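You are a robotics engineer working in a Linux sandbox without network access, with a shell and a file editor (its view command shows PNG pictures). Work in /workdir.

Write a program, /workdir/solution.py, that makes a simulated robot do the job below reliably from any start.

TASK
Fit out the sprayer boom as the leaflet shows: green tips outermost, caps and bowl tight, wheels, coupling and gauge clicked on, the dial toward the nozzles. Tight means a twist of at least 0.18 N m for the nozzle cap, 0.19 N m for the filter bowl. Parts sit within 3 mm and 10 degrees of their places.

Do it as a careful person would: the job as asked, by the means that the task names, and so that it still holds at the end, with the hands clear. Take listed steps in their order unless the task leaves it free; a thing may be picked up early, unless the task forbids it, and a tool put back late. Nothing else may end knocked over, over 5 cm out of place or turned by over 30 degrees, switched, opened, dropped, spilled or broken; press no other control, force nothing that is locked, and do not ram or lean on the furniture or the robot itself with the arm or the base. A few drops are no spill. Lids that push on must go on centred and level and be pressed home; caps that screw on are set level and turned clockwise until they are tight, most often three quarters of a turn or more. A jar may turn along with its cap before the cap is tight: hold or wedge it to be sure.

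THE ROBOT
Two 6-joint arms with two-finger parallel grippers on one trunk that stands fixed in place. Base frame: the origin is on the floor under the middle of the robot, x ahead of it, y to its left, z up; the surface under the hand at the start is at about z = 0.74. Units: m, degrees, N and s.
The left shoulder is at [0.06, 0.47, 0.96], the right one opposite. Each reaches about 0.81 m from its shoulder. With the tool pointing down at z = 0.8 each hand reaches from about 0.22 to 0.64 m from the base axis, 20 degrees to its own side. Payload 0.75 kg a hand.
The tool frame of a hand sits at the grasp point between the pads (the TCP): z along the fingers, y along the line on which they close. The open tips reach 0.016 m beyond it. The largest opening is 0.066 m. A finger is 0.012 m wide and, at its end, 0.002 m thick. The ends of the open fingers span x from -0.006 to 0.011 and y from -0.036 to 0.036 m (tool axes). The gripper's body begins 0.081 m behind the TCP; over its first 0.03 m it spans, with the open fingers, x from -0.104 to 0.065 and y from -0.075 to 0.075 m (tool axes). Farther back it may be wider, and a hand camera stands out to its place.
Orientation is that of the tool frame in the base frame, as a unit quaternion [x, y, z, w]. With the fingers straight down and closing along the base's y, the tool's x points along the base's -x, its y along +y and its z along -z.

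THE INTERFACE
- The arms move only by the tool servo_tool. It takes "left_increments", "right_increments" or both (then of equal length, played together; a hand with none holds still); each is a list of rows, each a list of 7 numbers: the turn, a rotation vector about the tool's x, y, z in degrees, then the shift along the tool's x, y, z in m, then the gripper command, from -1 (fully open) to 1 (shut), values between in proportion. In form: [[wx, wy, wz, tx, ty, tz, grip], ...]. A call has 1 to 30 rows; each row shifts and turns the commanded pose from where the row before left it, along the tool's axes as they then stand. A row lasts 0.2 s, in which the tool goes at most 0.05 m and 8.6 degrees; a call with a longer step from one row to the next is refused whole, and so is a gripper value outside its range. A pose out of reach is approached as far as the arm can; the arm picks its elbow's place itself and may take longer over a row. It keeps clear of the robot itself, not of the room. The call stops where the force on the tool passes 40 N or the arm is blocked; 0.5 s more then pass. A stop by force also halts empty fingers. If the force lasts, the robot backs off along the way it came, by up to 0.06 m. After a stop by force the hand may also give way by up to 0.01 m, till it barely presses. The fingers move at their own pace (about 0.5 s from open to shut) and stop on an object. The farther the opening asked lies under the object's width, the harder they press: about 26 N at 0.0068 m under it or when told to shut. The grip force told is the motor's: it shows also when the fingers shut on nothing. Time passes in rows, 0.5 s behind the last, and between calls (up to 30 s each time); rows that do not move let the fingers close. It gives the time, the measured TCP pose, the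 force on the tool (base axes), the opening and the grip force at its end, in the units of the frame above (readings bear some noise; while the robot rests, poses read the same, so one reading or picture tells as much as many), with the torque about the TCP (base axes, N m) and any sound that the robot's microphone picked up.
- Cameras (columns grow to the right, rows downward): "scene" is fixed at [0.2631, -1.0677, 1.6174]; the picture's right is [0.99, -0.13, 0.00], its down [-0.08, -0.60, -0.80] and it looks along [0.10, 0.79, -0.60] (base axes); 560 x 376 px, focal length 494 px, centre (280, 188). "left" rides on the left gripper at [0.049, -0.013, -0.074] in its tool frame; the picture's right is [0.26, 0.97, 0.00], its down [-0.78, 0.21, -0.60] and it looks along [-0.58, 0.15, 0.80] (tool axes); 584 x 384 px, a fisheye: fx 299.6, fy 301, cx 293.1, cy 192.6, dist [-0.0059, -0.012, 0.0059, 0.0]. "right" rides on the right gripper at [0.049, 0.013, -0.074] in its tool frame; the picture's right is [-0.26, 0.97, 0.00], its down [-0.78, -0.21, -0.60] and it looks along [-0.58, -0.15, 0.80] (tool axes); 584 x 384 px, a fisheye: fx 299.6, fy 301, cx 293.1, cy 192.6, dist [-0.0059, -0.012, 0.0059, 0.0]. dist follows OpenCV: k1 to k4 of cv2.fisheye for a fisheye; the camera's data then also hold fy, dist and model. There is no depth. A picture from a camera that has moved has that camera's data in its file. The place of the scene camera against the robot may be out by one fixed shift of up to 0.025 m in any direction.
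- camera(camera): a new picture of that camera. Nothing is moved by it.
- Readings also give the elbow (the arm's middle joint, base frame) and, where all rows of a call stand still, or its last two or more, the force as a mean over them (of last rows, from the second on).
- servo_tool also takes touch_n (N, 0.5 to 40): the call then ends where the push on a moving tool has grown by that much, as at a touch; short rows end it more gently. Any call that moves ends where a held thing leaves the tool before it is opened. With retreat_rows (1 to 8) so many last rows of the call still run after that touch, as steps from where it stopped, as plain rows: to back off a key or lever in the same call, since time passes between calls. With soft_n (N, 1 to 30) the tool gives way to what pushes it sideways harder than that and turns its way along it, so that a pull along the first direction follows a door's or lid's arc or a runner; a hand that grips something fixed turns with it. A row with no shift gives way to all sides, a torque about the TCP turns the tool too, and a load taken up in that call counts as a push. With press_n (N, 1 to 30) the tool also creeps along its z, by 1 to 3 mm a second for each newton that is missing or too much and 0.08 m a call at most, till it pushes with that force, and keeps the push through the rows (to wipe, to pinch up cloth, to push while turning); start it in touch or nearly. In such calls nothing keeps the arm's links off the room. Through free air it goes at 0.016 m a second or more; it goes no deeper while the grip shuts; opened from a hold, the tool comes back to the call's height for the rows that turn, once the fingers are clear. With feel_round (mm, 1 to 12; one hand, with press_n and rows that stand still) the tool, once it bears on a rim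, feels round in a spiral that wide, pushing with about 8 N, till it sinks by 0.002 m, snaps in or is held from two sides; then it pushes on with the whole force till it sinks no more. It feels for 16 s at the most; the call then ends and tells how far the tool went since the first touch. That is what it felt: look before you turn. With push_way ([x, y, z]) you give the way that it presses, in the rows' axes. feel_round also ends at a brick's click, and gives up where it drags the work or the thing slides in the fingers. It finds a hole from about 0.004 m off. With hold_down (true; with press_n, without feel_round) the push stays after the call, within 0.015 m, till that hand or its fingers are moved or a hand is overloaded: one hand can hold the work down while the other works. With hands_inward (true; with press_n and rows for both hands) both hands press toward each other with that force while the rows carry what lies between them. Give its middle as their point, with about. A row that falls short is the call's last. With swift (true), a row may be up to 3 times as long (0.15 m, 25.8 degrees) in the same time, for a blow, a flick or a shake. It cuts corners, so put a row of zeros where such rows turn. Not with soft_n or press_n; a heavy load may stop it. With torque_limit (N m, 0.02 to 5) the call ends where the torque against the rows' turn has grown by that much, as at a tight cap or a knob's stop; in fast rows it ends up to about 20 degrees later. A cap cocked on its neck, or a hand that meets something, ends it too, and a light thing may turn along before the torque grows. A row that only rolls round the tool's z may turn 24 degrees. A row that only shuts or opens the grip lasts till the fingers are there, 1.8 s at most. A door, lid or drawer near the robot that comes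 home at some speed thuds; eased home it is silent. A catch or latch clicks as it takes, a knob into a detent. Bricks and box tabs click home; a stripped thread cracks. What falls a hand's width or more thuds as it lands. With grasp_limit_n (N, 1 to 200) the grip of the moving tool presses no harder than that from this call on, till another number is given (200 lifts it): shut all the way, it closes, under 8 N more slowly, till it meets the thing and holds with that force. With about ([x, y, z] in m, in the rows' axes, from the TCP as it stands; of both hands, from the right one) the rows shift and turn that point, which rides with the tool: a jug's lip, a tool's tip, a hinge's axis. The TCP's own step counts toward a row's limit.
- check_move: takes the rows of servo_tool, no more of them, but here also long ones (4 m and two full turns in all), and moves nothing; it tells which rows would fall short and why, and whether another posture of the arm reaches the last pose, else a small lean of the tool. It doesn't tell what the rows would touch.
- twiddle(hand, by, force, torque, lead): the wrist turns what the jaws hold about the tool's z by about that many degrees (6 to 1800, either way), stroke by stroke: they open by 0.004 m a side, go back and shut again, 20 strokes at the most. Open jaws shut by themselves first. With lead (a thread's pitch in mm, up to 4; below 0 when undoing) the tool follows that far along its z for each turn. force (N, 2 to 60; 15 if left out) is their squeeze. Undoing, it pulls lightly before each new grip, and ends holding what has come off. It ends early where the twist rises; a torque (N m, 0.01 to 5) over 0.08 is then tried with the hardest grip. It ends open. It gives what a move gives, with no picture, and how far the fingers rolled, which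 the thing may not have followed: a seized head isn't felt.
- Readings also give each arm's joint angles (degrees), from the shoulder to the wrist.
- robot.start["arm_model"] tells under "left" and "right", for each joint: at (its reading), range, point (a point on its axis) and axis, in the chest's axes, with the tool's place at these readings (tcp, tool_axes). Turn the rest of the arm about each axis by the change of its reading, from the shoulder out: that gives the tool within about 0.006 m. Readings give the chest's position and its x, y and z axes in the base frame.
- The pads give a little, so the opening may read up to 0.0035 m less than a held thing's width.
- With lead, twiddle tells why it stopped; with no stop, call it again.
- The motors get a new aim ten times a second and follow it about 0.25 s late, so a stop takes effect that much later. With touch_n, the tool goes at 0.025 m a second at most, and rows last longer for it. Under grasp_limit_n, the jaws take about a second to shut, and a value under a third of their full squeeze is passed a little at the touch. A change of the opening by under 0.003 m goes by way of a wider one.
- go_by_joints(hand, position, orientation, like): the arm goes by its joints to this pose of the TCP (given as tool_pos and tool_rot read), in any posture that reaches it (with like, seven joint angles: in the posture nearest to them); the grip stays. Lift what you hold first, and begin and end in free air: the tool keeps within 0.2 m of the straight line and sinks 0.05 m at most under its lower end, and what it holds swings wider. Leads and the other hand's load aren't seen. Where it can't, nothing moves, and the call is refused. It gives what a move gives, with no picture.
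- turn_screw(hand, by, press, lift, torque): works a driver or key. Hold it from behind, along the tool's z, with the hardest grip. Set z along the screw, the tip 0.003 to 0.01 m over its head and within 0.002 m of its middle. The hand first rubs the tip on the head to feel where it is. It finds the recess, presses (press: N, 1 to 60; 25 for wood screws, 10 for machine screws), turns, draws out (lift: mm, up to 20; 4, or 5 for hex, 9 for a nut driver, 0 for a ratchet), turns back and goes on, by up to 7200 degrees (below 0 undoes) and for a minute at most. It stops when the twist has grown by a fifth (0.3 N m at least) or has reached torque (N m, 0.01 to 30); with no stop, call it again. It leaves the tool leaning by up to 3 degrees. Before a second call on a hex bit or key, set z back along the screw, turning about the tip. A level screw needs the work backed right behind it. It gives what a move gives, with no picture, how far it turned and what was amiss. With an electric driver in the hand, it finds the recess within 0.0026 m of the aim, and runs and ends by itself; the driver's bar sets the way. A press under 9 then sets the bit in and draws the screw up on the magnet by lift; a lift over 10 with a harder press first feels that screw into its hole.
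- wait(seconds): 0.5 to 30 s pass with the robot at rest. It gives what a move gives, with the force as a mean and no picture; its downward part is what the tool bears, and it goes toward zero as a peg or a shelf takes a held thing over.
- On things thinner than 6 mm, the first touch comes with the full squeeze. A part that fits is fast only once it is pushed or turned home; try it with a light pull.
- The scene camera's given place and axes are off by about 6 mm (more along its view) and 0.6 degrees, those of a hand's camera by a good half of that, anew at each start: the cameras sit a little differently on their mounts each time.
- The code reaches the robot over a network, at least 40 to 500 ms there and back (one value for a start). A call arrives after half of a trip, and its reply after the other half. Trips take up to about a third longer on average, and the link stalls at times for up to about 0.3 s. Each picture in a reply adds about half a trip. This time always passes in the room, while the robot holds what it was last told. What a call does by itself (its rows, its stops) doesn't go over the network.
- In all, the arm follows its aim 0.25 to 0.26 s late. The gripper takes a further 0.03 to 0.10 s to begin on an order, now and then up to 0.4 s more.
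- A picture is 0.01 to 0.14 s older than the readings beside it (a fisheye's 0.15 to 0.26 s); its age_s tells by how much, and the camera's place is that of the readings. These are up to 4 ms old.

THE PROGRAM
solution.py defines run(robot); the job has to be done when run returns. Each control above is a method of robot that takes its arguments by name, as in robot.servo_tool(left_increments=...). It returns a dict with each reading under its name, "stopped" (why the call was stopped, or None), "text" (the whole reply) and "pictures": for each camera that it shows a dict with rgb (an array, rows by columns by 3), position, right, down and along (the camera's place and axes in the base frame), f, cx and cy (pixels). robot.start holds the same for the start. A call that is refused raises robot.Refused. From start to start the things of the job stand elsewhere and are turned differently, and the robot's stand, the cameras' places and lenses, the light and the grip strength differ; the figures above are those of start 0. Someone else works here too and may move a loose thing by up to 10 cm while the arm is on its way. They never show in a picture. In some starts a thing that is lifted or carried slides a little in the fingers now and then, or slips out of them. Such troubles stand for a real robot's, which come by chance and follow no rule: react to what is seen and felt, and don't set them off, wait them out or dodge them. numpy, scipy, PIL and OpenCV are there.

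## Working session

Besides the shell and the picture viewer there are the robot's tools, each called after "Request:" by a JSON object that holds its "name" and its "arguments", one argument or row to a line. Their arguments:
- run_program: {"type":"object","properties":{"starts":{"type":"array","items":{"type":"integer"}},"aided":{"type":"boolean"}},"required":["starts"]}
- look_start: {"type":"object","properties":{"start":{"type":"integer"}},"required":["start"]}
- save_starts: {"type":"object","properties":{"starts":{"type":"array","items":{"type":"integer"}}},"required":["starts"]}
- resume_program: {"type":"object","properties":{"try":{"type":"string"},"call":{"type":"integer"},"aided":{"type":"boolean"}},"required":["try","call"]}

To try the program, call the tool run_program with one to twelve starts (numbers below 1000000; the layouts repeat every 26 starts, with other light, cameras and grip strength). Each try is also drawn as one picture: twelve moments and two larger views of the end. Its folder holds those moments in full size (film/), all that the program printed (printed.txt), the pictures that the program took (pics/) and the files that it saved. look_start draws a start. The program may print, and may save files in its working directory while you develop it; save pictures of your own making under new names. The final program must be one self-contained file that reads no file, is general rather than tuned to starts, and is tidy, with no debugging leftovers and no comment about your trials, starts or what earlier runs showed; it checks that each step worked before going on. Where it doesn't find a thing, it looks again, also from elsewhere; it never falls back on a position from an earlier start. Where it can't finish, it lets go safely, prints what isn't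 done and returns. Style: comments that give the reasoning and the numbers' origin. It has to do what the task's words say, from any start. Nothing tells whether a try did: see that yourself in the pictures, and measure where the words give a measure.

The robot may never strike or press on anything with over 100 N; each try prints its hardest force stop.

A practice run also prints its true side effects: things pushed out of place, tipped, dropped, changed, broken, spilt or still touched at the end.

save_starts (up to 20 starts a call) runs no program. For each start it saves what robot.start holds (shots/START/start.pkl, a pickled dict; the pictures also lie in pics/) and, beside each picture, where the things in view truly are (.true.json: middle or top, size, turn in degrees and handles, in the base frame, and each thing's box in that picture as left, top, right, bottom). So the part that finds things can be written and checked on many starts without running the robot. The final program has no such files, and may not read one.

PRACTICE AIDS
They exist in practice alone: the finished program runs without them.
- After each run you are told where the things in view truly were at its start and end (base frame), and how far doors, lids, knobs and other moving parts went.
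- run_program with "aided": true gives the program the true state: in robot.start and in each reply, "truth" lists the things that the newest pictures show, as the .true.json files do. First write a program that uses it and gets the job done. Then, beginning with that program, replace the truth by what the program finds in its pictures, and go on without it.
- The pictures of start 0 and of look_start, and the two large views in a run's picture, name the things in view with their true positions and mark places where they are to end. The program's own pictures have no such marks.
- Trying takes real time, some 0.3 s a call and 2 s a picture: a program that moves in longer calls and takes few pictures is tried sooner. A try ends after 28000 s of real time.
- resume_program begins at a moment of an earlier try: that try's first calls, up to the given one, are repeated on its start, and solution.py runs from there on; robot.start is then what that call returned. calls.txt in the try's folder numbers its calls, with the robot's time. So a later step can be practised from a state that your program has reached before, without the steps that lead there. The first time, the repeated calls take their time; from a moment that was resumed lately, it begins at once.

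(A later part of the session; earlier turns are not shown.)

```bash
cd /workdir && cat src/30_vision.py src/40_arm.py src/50_boom.py
```

```text
# ---------------------------------------------------------------- seeing

def tone(rgb):
    """Log brightness and two log colour ratios.

    Differences of these do not change with exposure or colour cast. The
    ratios weigh more, since shade and gloss change mostly the brightness.
    """
    mix = np.array([[1 / 3, 1.0, 0.5], [1 / 3, -1.0, 0.5], [1 / 3, 0.0, -1.0]], np.float32)
    return np.log(np.asarray(rgb, np.float32) + 12) @ mix


def sample(image, pixels):
    flat = np.asarray(pixels, np.float32).reshape(-1, 2)
    padded = np.pad(flat, ((0, 1024 - len(flat) % 1024), (0, 0))).reshape(-1, 1024, 2)
    values = cv2.remap(image, padded, None, cv2.INTER_LINEAR, borderMode=cv2.BORDER_REPLICATE)
    return values.reshape(-1, *image.shape[2:])[:len(flat)].reshape(pixels.shape[:-1] + image.shape[2:])


class View:
    """A hand camera's fisheye picture and the pose from which it was taken."""

    def __init__(self, picture, pose, angles=None):
        self.rgb = cv2.GaussianBlur(np.asarray(picture["rgb"], np.float32), (0, 0), 0.6)
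        self.focal = np.array([picture["f"], picture["fy"]])
        self.middle = np.array([picture["cx"], picture["cy"]]) - PIXEL_CENTRE
        self.bend = [*picture["dist"][::-1], 1.0]
        self.pose, self.angles = pose, angles

    @property
    def eye(self):
        return self.pose[:3, 3]

    def moved(self, pose):
        other = copy.copy(self)
        other.pose = pose
        return other

    def project(self, points):
        p = (points - self.eye) @ self.pose[:3, :3]
        off = np.hypot(p[..., 0], p[..., 1]) + 1e-12
        angle = np.arctan2(off, p[..., 2])
        scale = angle * np.polyval(self.bend, angle ** 2) / off
        return p[..., :2] * scale[..., None] * self.focal + self.middle

    def rays(self, pixels):
        p = (pixels - self.middle) / self.focal
        angle = bent = norm(p)
        for _ in range(3):
            angle = bent / np.polyval(self.bend, angle ** 2)
        rays = np.concatenate([unit(p) * np.sin(angle)[..., None], np.cos(angle)[..., None]], -1)
        return rays @ self.pose[:3, :3].T

    def on_level(self, pixels, z):
        """Where the pixels' rays come down to a height."""
        rays = self.rays(pixels)
        return self.eye + rays * (z - self.eye[2]) / np.minimum(rays[..., 2:], -1e-3)

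    def shows(self, pixels, margin=3):
        """Inside the frame, and inside the lens's image circle of 318 px."""
        size = np.array(self.rgb.shape[1::-1])
        inside = ((pixels > margin) & (pixels < size - 1 - margin)).all(-1)
        return inside & (norm(pixels - self.middle) < 318 - margin)

    def expect(self, pixels, scene):
        """Depth and colour that the scene, a list of (shape, pose), gives these pixels."""
        rays = self.rays(pixels)
        depth, colour = np.full(len(rays), np.inf), np.tile(np.array(TABLE, float), (len(rays), 1))
        for shape, pose in scene:
            to_centre = apply(pose, shape.centre) - self.eye
            near = np.flatnonzero(norm(np.cross(rays, to_centre)) < shape.radius)
            if len(near):
                d, c = shape.cast(apply(inv(pose), self.eye), rays[near] @ pose[:3, :3])
                nearer = d < depth[near]
                depth[near[nearer]], colour[near[nearer]] = d[nearer], c[nearer]
        return depth, colour

    def render(self, scene, step=4):
        """Coarse pictures of the scene's depth and colour."""
        rows, columns = (np.arange(step / 2 - 0.5, n, step) for n in self.rgb.shape[:2])
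        return [cv2.resize(np.float32(values).reshape(len(rows), len(columns), -1), self.rgb.shape[1::-1],
                           interpolation=cv2.INTER_NEAREST) for values in self.expect(grid(rows, columns)[:, ::-1], scene)]


class Edges:
    """A shape's visible edges in one view, each with the steps of colour found across it."""

    CHOICES = 3

    def __init__(self, view, shape, pose, others, reach):
        points, tangents = shape.edges(apply(inv(pose), view.eye))
        world = apply(pose, points)
        pixels = view.project(world)
        run = view.project(apply(pose, points + 1e-4 * tangents)) - pixels
        normals = unit(run[:, ::-1] * [1, -1])
        scene = [(shape, pose), *others]
        keep = np.flatnonzero(view.shows(pixels))
        keep = keep[view.expect(pixels[keep], scene)[0] > norm(world[keep] - view.eye) - 0.5 * MM]
        before, after = (view.expect(pixels[keep] + s * normals[keep], scene)[1] for s in (-0.4, 0.4))
        step = tone(after) - tone(before)
        clear = norm(step) > 0.25
        keep, step, paint = keep[clear], step[clear], unit(after - before)[clear]
        self.view, self.index, self.points, self.normals = view, keep, points[keep], normals[keep]

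        offsets = np.arange(-reach - 2, reach + 3)
        lines = pixels[keep, None] + offsets[:, None] * self.normals[:, None]
        aside = unit(run[keep])[:, None]
        colours = sum(sample(view.rgb, lines + s * aside) for s in (-1, 0, 1)) / 3
        slope = np.einsum("nkc,nc->nk", colours[:, 2:] - colours[:, :-2], paint)
        low, peak, high = slope[:, :-2], slope[:, 1:-1], slope[:, 2:]
        seen = tone(colours[:, 4:]) - tone(colours[:, :-4])
        along = np.maximum(np.einsum("nkc,nc->nk", seen, unit(step)), 0)
        # A step counts by how much of the expected one it has, and how well its hue agrees.
        score = np.clip(1.8 * along / norm(step)[:, None] - 0.25, 0, 1) * (along / (norm(seen) + 1e-6)) ** 3
        score *= (peak > low) & (peak >= high) & (peak > 4) & view.shows(lines[:, 2:-2], 2)
        place = offsets[2:-2] + 0.5 * (high - low) / np.maximum(2 * peak - low - high, 1e-6)
        best = np.argsort(-score * (1 - 0.3 * abs(offsets[2:-2]) / reach), 1)[:, :self.CHOICES]
        self.score = np.take_along_axis(score, best, 1)
        self.found = (np.clip(np.take_along_axis(place, best, 1), -99, 99)
                      + (pixels[keep] * self.normals).sum(1)[:, None])

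    def across(self, world):
        return (self.view.project(world) * self.normals).sum(-1)

    def match(self, pose, centre, blur):
        """Each edge's miss in pixels, its weight, and its change with a turn and shift of the pose."""
        world = apply(pose, self.points)
        here = self.across(world)
        gradient = ((self.across(world + 1e-5 * np.eye(3)[:, None]) - here) / 1e-5).T
        miss = self.found - here[:, None]
        weight = self.score * np.exp(-0.5 * (miss / blur) ** 2)
        total = weight.sum(1) + 1e-12
        return (weight * miss).sum(1) / total, total / (total + 0.15), np.c_[np.cross(world - centre, gradient), gradient]


class Fit:
    """The pose at which a shape's edges lie best on those of some views.

    belief is the information on the starting pose: a turn about the shape's
    centre, then a shift, in the room's axes. share is the part of the edges
    in sight that were found, count their number.
    """

    EDGE_NOISE = 1.5    # px; more than the scatter, since neighbours err alike

    def __init__(self, views, shape, pose, belief, reaches=(8, 3)):
        start, self.pose = pose, pose
        for reach in reaches:
            edges = [Edges(view, shape, self.pose, others, reach) for view, others in views]
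            for blur in np.geomspace(0.6 * reach, max(0.8, 0.15 * reach), 7):
                centre = apply(self.pose, shape.centre)
                miss, weight, slope = map(np.concatenate, zip(*(e.match(self.pose, centre, blur) for e in edges)))
                weighted = slope.T * weight / max(blur, self.EDGE_NOISE) ** 2
                moved = np.r_[rotvec(self.pose @ inv(start)), centre - apply(start, shape.centre)]
                self.information = weighted @ slope
                change = np.linalg.solve(self.information + belief, weighted @ miss - belief @ moved)
                self.pose = shift(change[3:]) @ turn_about(centre, rot(change[:3])) @ self.pose
        self.count = weight.sum()
        self.share = self.count / (len(weight) + 5)
        self.edges = edges


# ---------------------------------------------------------------- an arm

class Trouble(Exception):
    """A step did not work out."""


DOWNWARD = np.diag([-1.0, 1.0, -1.0])


def facing(heading, lean=0.0):
    """A hand whose camera looks along a heading, its fingers leaning that way."""
    return rot(UP * heading) @ rot(-EY * lean) @ DOWNWARD


def camera_pose(picture):
    axes = np.array([picture["right"], picture["down"], picture["along"]]).T
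    return frame(Rotation.from_matrix(axes).as_matrix(), picture["position"])


def straight(start, end, step, turn=6 * DEG):
    """Evenly spaced poses from one to another."""
    way, about_axis = (end - start)[:3, 3], rotvec(end @ inv(start))
    count = int(max(norm(way) / step, norm(about_axis) / turn)) + 1
    return [frame(rot(about_axis * i / count) @ start[:3, :3], start[:3, 3] + way * i / count) for i in range(1, count + 1)]


class Arm:
    """One arm: its chain, the errors of its readings, and moves of its hand.

    The angles are: turn of the base, lean of the upper arm from upright, bend
    of the elbow from straight, then the wrist's roll, pitch and roll.
    """

    def __init__(self, robot, side):
        self.robot, self.side, self.reply = robot, side, robot.start
        model = robot.start["arm_model"][side]
        chest = frame(np.array(robot.start["chest axes"]).T, robot.start["chest position"])
        self.shoulder, elbow, wrist, tcp = apply(chest, [*np.array(model["point"])[[1, 3, 5]], model["tcp"]])
        self.upper, self.fore, self.last = norm(elbow - self.shoulder), norm(wrist - elbow), norm(tcp - wrist)
        upper = elbow - self.shoulder
        lean = np.arctan2(upper @ unit(level(wrist - self.shoulder)), upper[2])
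        self.lean_limit = lean + (model["range"][1][1] - model["at"][1]) * DEG
        self.tool = self.aim = self._tool_in(robot.start)
        self.given_mounts = [inv(self.tool) @ camera_pose(robot.start["pictures"][side])]
        self.mount = inv(HAND_IN_TOOL) @ self.given_mounts[0]
        self.error = np.zeros(13)       # zeros of the joints, turn and shift of the hand, height of the base
        self.touch_up = np.eye(4)       # what the newest sight of the boom adds to that, near where it was had
        self.wanted = self.angles       # the angles at which the joints would rest, if nothing were in the way
        self.trend = np.zeros(6)        # the way that each joint last went, -1 to 1
        self.doubt = 99                 # of how far the joints rest from their aims, in units of their scatter squared
        self.opening, self.view = FULL_OPENING, None

    # --- the chain

    def _tool_in(self, reply):
        return frame(Rotation.from_quat(reply[self.side + "_tool_rot"]).as_matrix(), reply[self.side + "_tool_pos"])

    def _chain(self, q):
        upper = yaw_matrix(q[0]) @ pitch_matrix(q[1])
        fore = upper @ pitch_matrix(q[2])
        tool = fore @ yaw_matrix(q[3]) @ pitch_matrix(q[4]) @ yaw_matrix(q[5])
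        return frame(tool, self.shoulder + self.upper * upper[:, 2] + self.fore * fore[:, 2] + self.last * tool[:, 2])

    def _angles(self, tool):
        x, y, z = tool[:3, 3] - self.last * tool[:3, 2] - self.shoulder
        cos = (x * x + y * y + z * z - self.upper ** 2 - self.fore ** 2) / (2 * self.upper * self.fore)
        base, bend = np.arctan2(y, x), np.arccos(min(1.0, max(-1.0, cos)))
        lean = np.arctan2(np.hypot(x, y), z) - np.arctan2(self.fore * np.sin(bend), self.upper + self.fore * np.cos(bend))
        w = (yaw_matrix(base) @ pitch_matrix(lean + bend)).T @ tool[:3, :3]
        return np.array([base, lean, bend, np.arctan2(w[1, 2], w[0, 2]),
                         np.arccos(min(1.0, max(-1.0, w[2, 2]))), np.arctan2(w[2, 1], -w[2, 0])])

    def hand_for(self, q, error):
        """Where the hand truly is when the joints read q."""
        return shift(UP * error[12]) @ self._chain(q + error[:6]) @ HAND_IN_TOOL @ frame(rot(error[6:9]), error[9:12])

    def angles_for(self, hand):
        """What the joints read when the hand truly is at this pose."""
        tool = hand @ inv(HAND_IN_TOOL @ frame(rot(self.error[6:9]), self.error[9:12]))
        return self._angles(shift(-UP * self.error[12]) @ inv(self.touch_up) @ tool) - self.error[:6]

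    def strain(self, hand):
        """How awkward a pose is for the arm: 0 at ease, about 1 near a joint's limit, infinite beyond.

        A nearly straight elbow or wrist counts as a limit, as the arm is unsteady there.
        """
        q = self.angles_for(hand) / DEG
        left = np.array([(self.lean_limit / DEG - 2 - q[1]) / 6, (q[2] - 18) / 30, (135 - q[2]) / 15, (115 - abs(q[3])) / 80,
                         (q[4] - 10) / 20, (120 - q[4]) / 15, (168 - abs(q[5])) / 60])
        if left.min() < 0 or hand[0, 3] - self.last * hand[0, 2] < 0.18:    # or the wrist is at the chest
            return np.inf
        return np.square(1 - np.minimum(left, 1)).sum()

    def heading_to(self, point):
        return np.arctan2(point[1] - self.shoulder[1], point[0] - self.shoulder[0])

    # --- readings

    @property
    def angles(self):
        return self._angles(self.tool)

    @property
    def hand(self):
        return self.touch_up @ self.hand_for(self.angles, self.error)

    @property
    def goal(self):
        """Where the hand was last sent."""
        return self.touch_up @ self.hand_for(self.wanted, self.error)

    @property
    def width(self):
        return self.reply[self.side + "_width"]

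    def fingers(self, view, width=None):
        """The fingers, as something that hides part of a view."""
        pieces = finger_pair(FINGER_WEDGE, width or self.width) + finger_pair(FINGER_ROOT, width or self.width)
        return Shape(pieces, 20 * MM), view.pose @ inv(self.mount)

    def placed(self, view):
        """An earlier view, placed by what is now known of the arm's errors."""
        return view.moved(self.hand_for(view.angles, self.error) @ self.mount)

    def look(self):
        picture = self.robot.camera(camera=self.side)["pictures"][self.side]
        given = camera_pose(picture)
        self.given_mounts.append(inv(self.tool) @ given)
        mount = np.median(self.given_mounts, axis=0)
        self.tool = given @ inv(frame(rot(rotvec(mount)), mount[:3, 3]))
        self.view = View(picture, self.hand @ self.mount, self.angles)
        return self.view

    def find_mount(self, views):
        """Places the camera on the hand, by where the open fingers show in its pictures."""
        roots = [(Shape(finger_pair(FINGER_ROOT, FULL_OPENING), 20 * MM), np.eye(4))]
        wedges = Shape(finger_pair(FINGER_WEDGE, FULL_OPENING), 1.5 * MM)
        fit = Fit([(view.moved(self.mount), roots) for view in views], wedges, np.eye(4),
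                  spread(*[1e-6] * 3, *[6 * MM] * 3), (30, 10, 3))
        if fit.share < 0.4:
            raise Trouble(f"the {self.side} camera does not show the fingers")
        self.mount = inv(fit.pose) @ self.mount

    # --- moves

    def _send(self, rows, **options):
        """Plays rows; tells whether all of them ran."""
        grip = 1 - 2 * self.opening / FULL_OPENING
        for first in range(0, len(rows), 30):
            batch = [[*map(float, row), float(grip)] for row in rows[first:first + 30]]
            self.reply = self.robot.servo_tool(**{self.side + "_increments": batch}, **options)
            self.tool = self._tool_in(self.reply)
            for row in batch:
                self.aim = self.aim @ frame(rot(np.multiply(row[:3], DEG)), row[3:6])
            if self.reply["stopped"]:
                self.aim, self.wanted, self.trend, self.doubt = self.tool, self.angles, np.zeros(6), 99
                return False
        return True

    def _aim_for(self, q):
        """Friction makes each joint trail its aim, so it is aimed ahead by that much.

        The angles are from moves there and back; the shoulder's grows with the reach. Without
        this the joints would start one after the other, and a lift would begin with a 7 mm swerve.
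        """
        reach = norm(level(self._chain(q)[:3, 3] - self.shoulder))
        return self._chain(q + self.trend * np.array([0.3, 1.4 * reach, 0.32, 0.11, 0.12, 0.2]) * DEG)

    def follow(self, hands, rest=0, free=True, **options):
        """Takes the hand through these poses, one a row, then rests for some rows.

        Where a move in free air ends shows how the arm sags there, and later moves allow for that.
        Every move also scatters by about 0.7 mm, so the misses of short ones are averaged.
        """
        rows, aim, start = [], self.aim, self.wanted
        for hand in hands:
            q = self.angles_for(hand)
            q[1], q[2] = min(q[1], self.lean_limit - 1.2 * DEG), max(q[2], 12 * DEG)
            self.trend = np.clip(self.trend + (q - self.wanted) / (0.03 * DEG), -1, 1)
            self.wanted, end = q, self._aim_for(q)
            turn, way = rotvec(inv(aim) @ end), end[:3, 3] - aim[:3, 3]
            count = int(max(norm(turn) / (8.4 * DEG), norm(way) / 0.049)) + 1   # a row's limits
            rows += [[*turn / count / DEG, *(aim[:3, :3] @ rot(turn * i / count)).T @ way / count]
                     for i in range(count)]
            aim = end
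        done = self._send(rows + [np.zeros(6)] * rest, **options)
        if free:
            if not done or norm((self.hand - self.goal)[:3, 3]) > 30 * MM:
                raise Trouble(f"the {self.side} arm was stopped on its way")
            self.doubt += 0.25 + (abs(self.wanted - start).max() / (10 * DEG)) ** 2
            self.doubt /= self.doubt + 1
            self.wanted = self.wanted + self.doubt * (self.angles - self.wanted)
            self.aim = self._aim_for(self.wanted)
        return done

    def go(self, hand, step=10 * MM, **options):
        return self.follow(straight(self.goal, hand, step), **options)

    def settle(self, hand, within):
        """Goes to a pose, and again while the hand rests outside these bounds along its axes."""
        for _ in range(4):
            self.go(hand, 3 * MM)
            note('      settle', (inv(hand) @ self.hand)[:3, 3] / MM)  #D
            if (abs(inv(hand) @ self.hand)[:3, 3] < within).all():
                break

    def set_opening(self, opening, rest=0, **options):
        self.opening = min(opening, FULL_OPENING)
        return self._send([np.zeros(6)] * (1 + rest), **options)


# ---------------------------------------------------------------- the boom, and the arms' errors

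def upright(x, y, yaw=0.0, z=TABLE_Z):
    return frame(yaw_matrix(yaw), (x, y, z))


def likeliest(shape, view, others, xs, ys, yaws):
    """Of a grid of poses on the bench, the one where a large thing's pattern correlates best with the view."""
    eye, low, high = np.array([-0.1, 0, 2.0]), shape.points.min(0) - 18 * MM, shape.points.max(0) + 18 * MM
    rays = unit(grid(np.linspace(low[0], high[0], 17), np.linspace(low[1], high[1], 31), [0]) - eye)
    depth, colour = shape.cast(eye, rays)
    bench = np.isinf(depth)
    depth[bench], colour[bench] = -eye[2] / rays[bench, 2], TABLE
    points, pattern = eye + depth[:, None] * rays, tone(colour) - tone(colour).mean(0)
    image, free = cv2.GaussianBlur(tone(view.rgb), (0, 0), 2.5), np.float32(np.isinf(view.render(others)[0]))
    best = (-1, None)
    for yaw in yaws:
        places = grid(xs, ys, [TABLE_Z])
        pixels = view.project(points @ yaw_matrix(yaw).T + places[:, None])
        weight = (sample(free, pixels) * view.shows(pixels))[..., None]
        seen = sample(image, pixels)
        seen = (seen - (seen * weight).sum(1, keepdims=True) / (weight.sum(1, keepdims=True) + 1)) * weight
        score = (seen * pattern).sum((1, 2)) / np.sqrt((seen ** 2).sum((1, 2)) * (pattern ** 2).sum() + 1e-6)
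        if score.max() > best[0]:
            best = (score.max(), frame(yaw_matrix(yaw), places[score.argmax()]))
    return best[1]


class Boom:
    """The boom's pose. Being rigid and rich in edges, it also serves as the arms' calibration target."""

    LOCKED = 0.4        # share of edges found; a right fit has over 0.5, a wrong one under 0.3
    # How far the readings may be out: the task gives some mm and 2 to 6 degrees.
    ERRORS = np.r_[np.array([1, 1, 1.5, 3, 3, 3, 1.5, 1.5, 1.5]) * DEG, np.array([3, 3, 3, 3]) * MM]
    PLAY = np.r_[np.array([0.25, 0.25, 0.6]) * DEG, [0.6 * MM] * 3]     # what no fixed error explains

    def __init__(self, arms):
        self.arms, self.pose, self.sightings = arms, None, []

    def fit(self, view, others, pose, reaches):
        fit = Fit([(view, others)], BOOM, pose, spread(*[3 * DEG] * 3, *[12 * MM] * 3), reaches)
        return fit if fit.share > self.LOCKED and fit.count > 100 else None

    def sight(self, arm, view):
        """Looks for the boom in a view, and if it is there, learns from it."""
        view = arm.placed(view)
        fingers = arm.fingers(view)
        if self.pose is None:       # anywhere that both arms might reach
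            ranges = np.arange(0.36, 0.6, 0.01), np.arange(-0.4, 0.4, 0.01), np.arange(-20, 21, 5) * DEG
        else:
            steps = np.arange(-2, 3) * 0.6 if any(s[0] is arm for s in self.sightings) else np.arange(-6, 7)
            ranges = self.pose[0, 3] + steps * 0.01, self.pose[1, 3] + steps * 0.01, rotvec(self.pose)[2] + steps * 2 * DEG
        fit = self.fit(view, [fingers], likeliest(BOOM, view, [fingers], *ranges), (14, 10, 6, 3))
        if fit is None:
            return False
        hand = fingers[1]
        to_hand = np.kron(np.eye(2), hand[:3, :3].T)
        to_hand[3:, :3] = hand[:3, :3].T @ np.cross(np.eye(3), hand[:3, 3] - apply(fit.pose, BOOM.centre)).T
        doubt = to_hand @ np.linalg.inv(fit.information) @ to_hand.T + np.diag(self.PLAY ** 2)
        self.sightings.append((arm, view.angles, inv(hand) @ fit.pose, np.linalg.inv(np.linalg.cholesky(doubt))))
        if self.pose is None:
            self.pose = fit.pose
        self._solve()
        return True

    def touch_up(self, arm, view, held, fitted):
        """Corrects where the hand is taken to be by a sight of the boom; gives the view so placed."""
        fit = self.fit(view, [arm.fingers(view), *held, *fitted], self.pose, (8, 4, 3))
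        if fit is None:
            raise Trouble("the boom is not where it should show")
        note('    boom', round(fit.share, 2), round(fit.count), (self.pose @ inv(fit.pose) @ arm.hand - arm.hand)[:3, 3] / MM, rotvec(self.pose @ inv(fit.pose)) / DEG)  #D
        arm.touch_up = self.pose @ inv(fit.pose) @ arm.touch_up
        return view.moved(arm.hand @ arm.mount)

    def _solve(self):
        """The boom's pose, flat on the bench, and the arms' errors that best explain all sightings."""
        def unpack(x):
            return upright(x[0] / 100, x[1] / 100, x[2] * DEG), dict(zip(self.arms, x[3:].reshape(2, -1) * self.ERRORS))

        def misses(x):
            pose, errors = unpack(x)
            rests = [(seen @ inv(pose) @ arm.hand_for(q, errors[arm]), weight) for arm, q, seen, weight in self.sightings]
            return np.concatenate([x[3:]] + [weight @ np.r_[rotvec(rest), rest[:3, 3]] for rest, weight in rests])

        start = np.r_[self.pose[:2, 3] * 100, rotvec(self.pose)[2] / DEG,
                      np.concatenate([arm.error / self.ERRORS for arm in self.arms])]
        self.pose, errors = unpack(least_squares(misses, start, loss="soft_l1", f_scale=2, max_nfev=8).x)
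        for arm in self.arms:
            arm.error = errors[arm]
```

```bash
cd /workdir && cat src/60_bench.py src/70_plan.py
```

```text
# ---------------------------------------------------------------- finding the loose things

def looks(rgb):
    """Colours as points whose distance tells how unlike they look; 1 and more is wholly unlike.

    A strong colour keeps its hue through shade and gloss, a grey has only its brightness.
    """
    rgb = np.minimum(rgb, 255)
    chroma = tone(rgb)[..., 1:]
    strength = norm(chroma)[..., None]
    bright = 1.3 * (rgb.mean(-1, keepdims=True) / TABLE[0] - 1)
    return np.concatenate([bright / (1 + 4 * strength ** 2), chroma / np.hypot(strength, 0.7)], -1)


def unlike(a, b):
    return np.minimum(norm(a - b), 1)


class Glance:
    """A view, set against what it should show: the bare bench and a scene of known things."""

    DISC = np.array([p for p in grid(*[np.linspace(-1, 1, 21)] * 2) if norm(p) < 1])

    def __init__(self, view, scene):
        self.view, self.scene = view, scene
        self.depth, self.colour = view.render(scene)
        self.looks = looks(view.rgb)
        self.strange = unlike(self.looks, looks(self.colour))
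        self.covered = np.zeros(self.depth.shape, np.uint8)

    def cover(self, shape, pose):
        """Marks what a known thing explains."""
        if self.view.shows(self.view.project(apply(pose, shape.centre)), -150):
            cv2.fillConvexPoly(self.covered, cv2.convexHull(np.int32(self.view.project(apply(pose, shape.points)))), 1)

    def blobs(self, hue):
        """The middle of each unexplained patch of a hue, or of dark; the largest first."""
        tint, saturation, value = cv2.split(cv2.cvtColor(self.view.rgb, cv2.COLOR_RGB2HSV))
        if hue is None:
            mask, explained = (value < 0.58 * TABLE[0]) & (saturation < 0.4), np.isfinite(self.depth)
        else:
            mask = ((tint - hue[0]) % 360 < hue[1] - hue[0]) & (saturation > 0.22) & (value > 40)
            explained = abs(self.colour[..., 0] - self.colour[..., 2]) > 20
        explained = cv2.dilate(self.covered | explained, np.ones((11, 11)))
        mask = cv2.morphologyEx(np.uint8(mask & (explained == 0)), cv2.MORPH_OPEN, np.ones((3, 3)))
        _, _, stats, middles = cv2.connectedComponentsWithStats(mask)
        areas = stats[:, cv2.CC_STAT_AREA]
        return [middles[i] for i in np.argsort(-areas) if i > 0 and areas[i] > 20]

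    def match(self, shape, pose, wander=0):
        """How well a thing would explain the picture, if shifted over the bench by up to some steps.

        Gives the area explained, that as a share of what it could explain, the share of it in sight, and the pose.
        """
        view, centre = self.view, apply(pose, shape.centre)
        middle, size = view.project(centre), 1.1 * view.focal[0] * shape.radius / norm(centre - view.eye)
        pixels = middle + size * self.DISC
        depth, colour = view.expect(pixels, [(shape, pose)])
        inside = np.isfinite(depth)
        steps = 0.12 * size * grid(*[np.arange(-wander, wander + 1)] * 2)
        pixels, own = pixels[inside] + steps[:, None], looks(colour[inside])
        in_sight = (sample(np.minimum(self.depth, 9), pixels) > depth[inside]) & view.shows(pixels)
        gain = ((sample(self.strange, pixels) - unlike(sample(self.looks, pixels), own)) * in_sight).sum(1)
        best = gain.argmax()
        moved = shift(view.on_level(middle + steps[best], centre[2]) - centre) @ pose
        return (gain[best] * (0.11 * shape.radius) ** 2, gain[best] / (unlike(own, 0) @ in_sight[best] + 1),
                in_sight[best].sum() / max(1, inside.sum()), moved)


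class Thing:
    """A loose thing, where it was last seen."""

    def __init__(self, kind, pose):
        self.kind, self.pose = kind, pose
        self.eyes, self.credit, self.merit, self.doubt = [], 0, 0, np.inf

    @property
    def centre(self):
        return apply(self.pose, self.kind.shape.centre)

    @property
    def solid(self):
        return self.kind.shape, self.pose

    @property
    def sure(self):
        """Seen at the same place from two directions, as no chance likeness would be."""
        ways = unit(np.array(self.eyes) - self.centre)
        return self.credit > 1 and (ways @ ways.T).min() < np.cos(10 * DEG)

    def contains(self, point):
        point, corners = apply(inv(self.pose), point), self.kind.shape.points
        return (point > corners.min(0) - 2 * MM).all() and (point < corners.max(0) + 2 * MM).all()

    def seen(self, view, fit):
        self.eyes.append(view.eye)
        self.credit, self.merit = min(self.credit + 1, 4), max(self.merit, fit.merit)
        doubt = norm(view.eye - self.centre) / (fit.in_sight * fit.share) ** 2
        if doubt < self.doubt:
            self.pose, self.doubt = fit.pose, doubt


class Bench:
    """What lies about on the bench."""

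    KINDS = RACK, BLOCK, STRAINER, GREEN_TIP, RED_TIP, CAP, SCREEN, BOWL, WHEEL, GAUGE, COUPLING
    XS, YS = (-0.23, 0.32), (-0.6, 0.6)     # its top round the boom, as far back as a hand gets
    SIGHT = 0.55                            # beyond this a tip is under 11 px across
    GROUNDS = 0, 10 * MM, RACK.height, BLOCK.height
    NEARBY = np.array([EX, -EX, EY, -EY]) * 2 * MM

    def __init__(self, boom):
        self.boom, self.things, self.fitted = boom, [], []
        self.leaflet, self.leaflet_edges = [], 0

    def holds(self, points, margin=0.0):
        x, y, _ = apply(inv(self.boom.pose), points).T
        return (x > self.XS[0] + margin) & (x < self.XS[1] - margin) & (y > self.YS[0] + margin) & (y < self.YS[1] - margin)

    def ground(self, point):
        """The height of what a thing at this point stands on."""
        for thing in self.things:
            if not thing.kind.grips and thing.contains([*point[:2], TABLE_Z]):
                return TABLE_Z + thing.kind.height
        on_plate = (abs(apply(inv(self.boom.pose), point)[:2]) < np.multiply(PLATE_HALF, MM)).all()
        return TABLE_Z + 10 * MM * on_plate

    def fixtures(self):
        return [(BOOM, self.boom.pose), *self.leaflet, *(thing.solid for thing in self.fitted)]

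    def loose(self, but=None):
        return [thing.solid for thing in self.things if thing is not but]

    def find_leaflet(self, view, fingers):
        others, (x, y) = [fingers, *self.fixtures()], self.boom.pose[:2, 3]
        pose = likeliest(LEAFLET, view, others, x + np.arange(0.12, 0.33, 0.01), y + np.arange(-0.3, 0.3, 0.015),
                         np.arange(-20, 21, 5) * DEG)
        fit = Fit([(view, others)], LEAFLET, pose, spread(0.5 * DEG, 0.5 * DEG, 4 * DEG, 12 * MM, 12 * MM, 2 * MM), (12, 6, 3))
        if fit.share > 0.5 and fit.count > max(35, self.leaflet_edges):
            self.leaflet, self.leaflet_edges = [(LEAFLET, fit.pose)], fit.count

    def balance(self, view, fingers):
        """Scales the view's colours so that the bench is TABLE."""
        pixels = grid(np.arange(6, 584, 12.0), np.arange(6, 384, 12.0))
        pixels = pixels[view.shows(pixels) & self.holds(view.on_level(pixels, TABLE_Z))]
        bare = np.isinf(view.expect(pixels, [fingers, *self.fixtures(), *self.loose()])[0])
        if bare.sum() > 10:
            view.rgb = view.rgb * np.float32(TABLE / np.median(sample(view.rgb, pixels[bare]), 0))

    def glance(self, view, fingers):
        self.balance(view, fingers)
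        return Glance(view, [fingers, *self.fixtures()])

    def weigh(self, kind, pose, glance, but=None, height_doubt=1 * MM):
        """Fits a resting thing to a glance; the fit also tells how well the picture bears it out."""
        tilt = 0.5 * DEG if abs(pose[2, 2]) > 0.99 else 5 * DEG
        belief = spread(tilt, tilt, 20 * DEG, 10 * MM, 10 * MM, height_doubt)
        fit = Fit([(glance.view, glance.scene + self.loose(but))], kind.shape, pose, belief, (5, 3))
        fit.area, fit.likeness, fit.in_sight, _ = glance.match(kind.shape, fit.pose)
        # Things that are there give about 0.6 of their edges and 0.5 of their colours.
        fit.good = fit.share > 0.35 and fit.share + fit.likeness > 0.75 and fit.in_sight > 0.4
        fit.kind, fit.merit = kind, fit.area * fit.share
        return fit

    def guesses(self, glance, pixel, kinds, lying):
        """Area explained, kind and pose of the likeliest things, standing or also lying, round a pixel."""
        found = []
        for kind in kinds:
            for rest, height in itertools.product(kind.rests if lying else kind.rests[:1], self.GROUNDS):
                ground = TABLE_Z + height
                place = glance.view.on_level(pixel, ground + apply(rest, kind.shape.centre)[2])
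                under = [self.ground(place + step) for step in self.NEARBY] if kind.grips else [TABLE_Z]
                if np.isclose(ground, under).any():
                    matches = [glance.match(kind.shape, upright(*place[:2], yaw, ground) @ rest, 4)
                               for yaw in kind.yaws(rest, 22 * DEG)]
                    found += [(area, kind, pose) for area, likeness, _, pose
                              in sorted(matches, key=lambda match: -match[0])[:2] if likeness > 0.15]
        found.sort(key=lambda guess: -guess[0])
        return [guess for guess in found[:8] if guess[0] > 0.6 * found[0][0]]

    def examine(self, thing, aslant, close):
        """Tells from two glances how a thing rests, and places it by the close one.

        From one side alone, a lying part can have the outline of a standing one.
        """
        verdicts = []
        for _, kind, pose in self.guesses(aslant, aslant.view.project(thing.centre), [thing.kind], True):
            first = self.weigh(kind, pose, aslant, thing)
            second = self.weigh(kind, close.match(kind.shape, first.pose, 5)[3], close, thing, 2 * MM)
            note('      guess', round(np.arccos(first.pose[2, 2]) / DEG), round((first.pose[2, 3] - TABLE_Z) / MM), [(round(f.area * 1e6), round(f.share, 2), round(f.likeness, 2)) for f in (first, second)], (second.pose - first.pose)[:3, 3] / MM, round(norm(rotvec(second.pose @ inv(first.pose))) / DEG))  #D
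            if (first.good or second.good) and second.share > 0.25 and second.likeness > 0.1:
                apart = norm(apply(first.pose, kind.shape.centre) - apply(second.pose, kind.shape.centre))
                bent = angle_between(first.pose[:3, 2], second.pose[:3, 2])
                verdicts.append(((first.area + second.area) * (1 - (apart / (25 * MM)) ** 2 - (bent / (45 * DEG)) ** 2), second))
        if not verdicts:
            self.things.remove(thing)
            raise Trouble(f"the {thing.kind.name} is no longer where it was")
        thing.doubt = np.inf
        thing.seen(close.view, max(verdicts, key=lambda verdict: verdict[0])[1])

    def notice(self, glance, lost=(), but=None):
        """Confirms or doubts the known things that a glance should show, and adds new ones.

        If some kinds are lost, it looks only for those, and also for ones that have fallen over.
        """
        view = glance.view
        for thing in self.things:
            pixel, distance = view.project(thing.centre), norm(thing.centre - view.eye)
            if thing is not but and distance < self.SIGHT and view.shows(pixel):
                _, likeness, in_sight, pose = glance.match(*thing.solid, 3)
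                fit = self.weigh(thing.kind, pose, glance, thing) if likeness > 0.15 else None
                if fit and fit.good:
                    thing.seen(view, fit)
                elif (likeness < 0.15 and glance.match(*thing.solid)[2] > 0.8
                      and view.expect(pixel[None], self.loose(thing))[0][0] > distance):
                    thing.credit -= 1
            if thing.kind.grips or not lost:
                glance.cover(*thing.solid)
        self.things = [thing for thing in self.things if thing.credit > 0]
        kinds = lost or self.KINDS
        for hue in dict.fromkeys(kind.hue for kind in kinds):
            for pixel in glance.blobs(hue):
                place = view.on_level(pixel, TABLE_Z + 30 * MM)
                column, row = pixel.round().astype(int)
                if (self.holds(place) and not glance.covered[row, column]
                        and norm(place - view.eye) < min(self.SIGHT, glance.depth[row, column] + 15 * MM)):
                    guesses = self.guesses(glance, pixel, [kind for kind in kinds if kind.hue == hue], bool(lost))
                    fits = [fit for _, kind, pose in guesses for fit in [self.weigh(kind, pose, glance)] if fit.good]
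                    if fits:
                        self._add(max(fits, key=lambda fit: fit.merit), glance)

    def _add(self, fit, glance):
        """Two things cannot share a place: the one that explains more of a picture stays."""
        new = Thing(fit.kind, fit.pose)
        new.seen(glance.view, fit)
        rivals = [old for old in self.things if old.contains(new.centre) or new.contains(old.centre)]
        if self.holds(new.centre) and all(old.merit < new.merit for old in rivals):
            self.things = [old for old in self.things if old not in rivals] + [new]
            glance.cover(*new.solid)


# ---------------------------------------------------------------- keeping clear

def skin(corners, spacing):
    """Points all over the convex hull of some corners, given in mm."""
    corners, points = np.array(list(corners), float), []
    for a, b, c in corners[ConvexHull(corners).simplices]:
        shares = grid(*[np.linspace(0, 1, int(2 * norm(side) / spacing) + 2) for side in (b - a, c - a)])
        points.append(a + shares[shares.sum(1) < 1.001] @ [b - a, c - a])
    points = np.concatenate([corners, *points])
    return points[np.union1d(np.unique((points / spacing).round(), axis=0, return_index=True)[1], range(len(corners)))] * MM


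# The hand as seen from the side: a finger with its knuckle; the rail, the camera, the bracket and the wrist.
FINGER_SKIN = skin(FINGER_WEDGE + [(x, y, z) for y in (5, 30) for x, z in ((-27, -68), (25, -68), (-20, -95), (15, -95))], 5)
BODY_SKIN = np.concatenate([skin(itertools.product(*sides), 14) for sides in (
    ((-25, 18), (-77, 77), (-92, -125)), ((18, 66), (-25, 25), (-84, -112)),
    ((-113, -25), (-26, 26), (-118, -168)), ((-40, 35), (-35, 35), (-105, -250)))])


def hand_skin(opening):
    finger = FINGER_SKIN + EY * opening / 2
    return np.concatenate([finger, finger * [1, -1, 1], BODY_SKIN])


class Relief:
    """The heights of all that is on the bench. A hand that is above them can also go straight up."""

    CELL, CORNER, SIZE = 1.5 * MM, np.array([0.1, -0.9]), np.array([600, 1200])
    MARGINS = 0, 1, 2, 3, 4, 6, 8       # in cells
    patches = {}

    def __init__(self, solids):
        heights = np.full(self.SIZE, TABLE_Z, np.float32)
        for shape, pose in solids:
            key = shape, pose.tobytes()
            if key not in self.patches:
                self.patches[key] = self._patch(shape, pose)
            cells, tops = self.patches[key]
            heights[cells] = np.maximum(heights[cells], tops)
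        # Heights are known better than places, so a margin counts only a third upward.
        self.maps = np.stack([cv2.dilate(heights, cv2.getStructuringElement(cv2.MORPH_ELLIPSE, (2 * n + 1,) * 2))
                              + np.float32(n * self.CELL / 3) for n in self.MARGINS], -1)

    def _cells(self, points):
        return np.clip(np.round((points[..., :2] - self.CORNER) / self.CELL).astype(int), 0, self.SIZE - 1)

    def _patch(self, shape, pose):
        outline = self._cells(apply(pose, shape.points))
        cells = grid(*(np.arange(low, high + 1) for low, high in zip(outline.min(0), outline.max(0))))
        eye = apply(pose, shape.centre) + 30 * UP
        rays = unit(np.c_[self.CORNER + cells * self.CELL, np.full(len(cells), TABLE_Z)] - eye)
        return tuple(cells.T), eye[2] + shape.cast(apply(inv(pose), eye), rays @ pose[:3, :3])[0] * rays[:, 2]

    def clearance(self, points):
        """The widest margin that these points all keep; below 0 if they touch something."""
        kept = (points[:, 2:] > self.maps[tuple(self._cells(points).T)]).all(0).sum()
        return (-1, *self.MARGINS)[kept] * self.CELL

    def rise(self, points):
        """How far the points have to go up to keep the widest margin."""
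        return (self.maps[(*self._cells(points).T, -1)] - points[:, 2]).max()


# ---------------------------------------------------------------- planning a part's way

class Grasp:
    """A pinch across a part's axis: spin turns it about that axis, pitch about the line between the pads."""

    DEPTH = 4.5 * MM        # of the pinch, behind the fingers' ends
    SPARE = 8 * MM          # of opening, on the way in and out

    def __init__(self, kind, spin, width, pitch):
        self.width, self.pitch, self.opening = width, pitch, width + self.SPARE
        self.pose = frame(facing(spin, pitch), UP * kind.pinch) @ shift(UP * self.DEPTH)


def pose_cost(arm, relief, hand, points):
    """What speaks against working at a pose: strain there and on the way up, a tight squeeze, a strong lean."""
    cost = arm.strain(hand)
    if cost < np.inf:
        cost = max(cost, arm.strain(raised(hand, 40 * MM)))
    if cost == np.inf:
        return cost
    clearance = relief.clearance(apply(hand, points))
    if clearance <= 0:
        return np.inf if clearance < 0 else 20.0
    # Lamps mirror in what the camera sees from straight above, and wash its colours out.
    glare = max(0.0, 1 - angle_between(hand[:3, :3] @ arm.mount[:3, 3], UP) / (27 * DEG))
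    return cost + (4 * MM / clearance) ** 2 + (angle_between(hand[:3, 2], -UP) / (38 * DEG)) ** 3 + 0.7 * glare


class Choices:
    """The cost of each grasp, by grip and pitch, on a part at a pose."""

    PITCHES = np.r_[np.arange(-48, 49, 6), np.arange(55, 160, 7), -np.arange(55, 160, 7), 180] * DEG

    def __init__(self, arm, relief, kind, pose, grips=None):
        self.arm, self.kind, self.pose, self.grips = arm, kind, pose, grips or kind.grips
        self.costs = np.full((len(self.grips), len(self.PITCHES)), np.inf)
        for i, (spin, width) in enumerate(self.grips):
            points = hand_skin(width + Grasp.SPARE)
            downward = np.cos(self.PITCHES) * pose[2, 2] - np.sin(self.PITCHES) * (pose[2, :3] @ yaw_matrix(spin)[:, 0])
            if abs(pose[2, :3] @ yaw_matrix(spin)[:, 1]) < 0.25:    # both fingers at about one height
                for j in np.flatnonzero(downward > np.cos(80 * DEG)):
                    self.costs[i, j] = pose_cost(arm, relief, pose @ self.grasp(i, j).pose, points)

    def grasp(self, i, j):
        return Grasp(self.kind, *self.grips[i], self.PITCHES[j])


class Move:
    """The best way for an arm to take a part from one pose to another with one grasp.

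    If the part may end turned anyhow about its axis, the two ends need only share their pitch.
    """

    def __init__(self, picks, places, any_spin):
        ends = np.broadcast_to(places.costs.min(0), picks.costs.shape) if any_spin else places.costs
        i, j = np.unravel_index((picks.costs + ends).argmin(), ends.shape)
        self.arm, self.grasp, self.cost = picks.arm, picks.grasp(i, j), picks.costs[i, j] + ends[i, j]
        hand = places.pose @ places.grasp(places.costs[:, j].argmin() if any_spin else i, j).pose
        self.end = hand @ inv(self.grasp.pose)


class Planner:
    """Plans a part's next move: to its seat if one grasp will do, else to a free spot from which one will."""

    RELAY = 1.2     # the cost of setting a part down on the way

    def __init__(self, arms, bench, thing, seat):
        self.arms, self.bench, self.thing, self.kind = arms, bench, thing, thing.kind
        self.relief, self.any_spin = Relief(bench.fixtures() + bench.loose(thing)), seat.any_spin
        self.all_round = [(spin * DEG, self.kind.grips[0][1]) for spin in range(0, 360, 12)]
        home = seat.pose(bench.boom.pose)
        self.picks = [Choices(arm, self.relief, self.kind, thing.pose) for arm in arms]
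        self.places = [Choices(arm, self.relief, self.kind, home, self.any_spin and self.all_round) for arm in arms]
        self.direct = self.to_seat(self.picks)

    def to_seat(self, picks):
        return min((Move(a, b, self.any_spin) for a, b in zip(picks, self.places)), key=lambda move: move.cost)

    def spots(self, cost, count):
        """Some places apart from each other, with 35 mm of bare bench all round."""
        places = apply(self.bench.boom.pose, grid(np.arange(-0.18, 0.15, 0.015), np.arange(-0.54, 0.55, 0.015), [0]))
        around = grid(*[np.array([-22, 0, 22]) * MM] * 2, [6 * MM])
        chosen = []
        for place in sorted(places, key=cost):
            if len(chosen) < count and all(norm(place - c) > 0.07 for c in chosen) and self.relief.rise(place + around) < 0:
                chosen.append(place)
        return chosen

    def relays(self, spots, rest):
        """Total cost and first move of the ways by these spots, the part resting there as given."""
        standing = rest[2, 2] > 0.99
        for spot, yaw in itertools.product(spots, self.kind.yaws(rest, 45 * DEG)):
            pose = upright(*spot[:2], yaw) @ rest
            there = [Choices(arm, self.relief, self.kind, pose) for arm in self.arms]
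            move = min((Move(a, b, not self.kind.period) for a, b in zip(self.picks, there)), key=lambda move: move.cost)
            # Where no grasp leads on to the seat, it still helps to stand the part up or lay it in the open.
            yield move.cost + self.RELAY + min(self.to_seat(there).cost, 30 if standing else 60), move

    def best(self):
        """The next move, and whether it ends at the seat."""
        ways = [(self.direct.cost, self.direct)]
        if self.direct.cost > self.RELAY + 1:
            shared = self.spots(lambda p: max(norm(p - arm.shoulder) for arm in self.arms), 3)
            near = self.spots(lambda p: norm(p - self.thing.centre) + min(abs(norm(p - arm.shoulder) - 0.5) for arm in self.arms), 1)
            ways += self.relays(shared + near, self.kind.rests[0])
            if min(cost for cost, _ in ways) > 8 and self.thing.pose[2, 2] < 0.9:
                lying = min(self.kind.rests, key=lambda rest: abs(rest[2, 2]))
                ways += self.relays(shared[:2] + near, lying)
        cost, move = min(ways, key=lambda way: way[0])
        if cost == np.inf:
            raise Trouble(f"no hand gets at the {self.kind.name}")
        return move, move is self.direct


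# ---------------------------------------------------------------- the leaflet's steps

class Seat:
    """A part's place on the boom, in mm: the heights of its foot as it meets its mate, and when it is home."""

    def __init__(self, kind, x, y, mouth, home, joint):
        self.kind, self.joint, self.any_spin = kind, joint, kind is not GAUGE
        self.place, self.depth = np.array([x, y, home]) * MM, (mouth - home) * MM
        self.name = f"{kind.name} at {y} mm along the boom"

    def pose(self, boom):
        return boom @ shift(self.place)


LOOSE, SCREWED, CLICKED = "loose", "screwed", "clicked"
SEATS = ([Seat(STRAINER, NOZZLE_X, y, 74, 48, LOOSE) for y in NOZZLE_YS]
         + [Seat(GREEN_TIP if abs(y) > 100 else RED_TIP, NOZZLE_X, y, 77, 72, LOOSE) for y in NOZZLE_YS]
         + [Seat(CAP, NOZZLE_X, y, 79.5, 62.5, SCREWED) for y in NOZZLE_YS]
         + [Seat(SCREEN, FEED_X, FILTER_Y, 60.4, 50, LOOSE), Seat(BOWL, FEED_X, FILTER_Y, 102, 47.2, SCREWED)]
         + [Seat(WHEEL, VALVE_X, y, 69.7, 57, CLICKED) for y in VALVE_YS]
         + [Seat(GAUGE, FEED_X, SOCKET_Y, 67.2, 50, CLICKED), Seat(COUPLING, FEED_X, PLUG_Y, 71.9, 51, CLICKED)])
```

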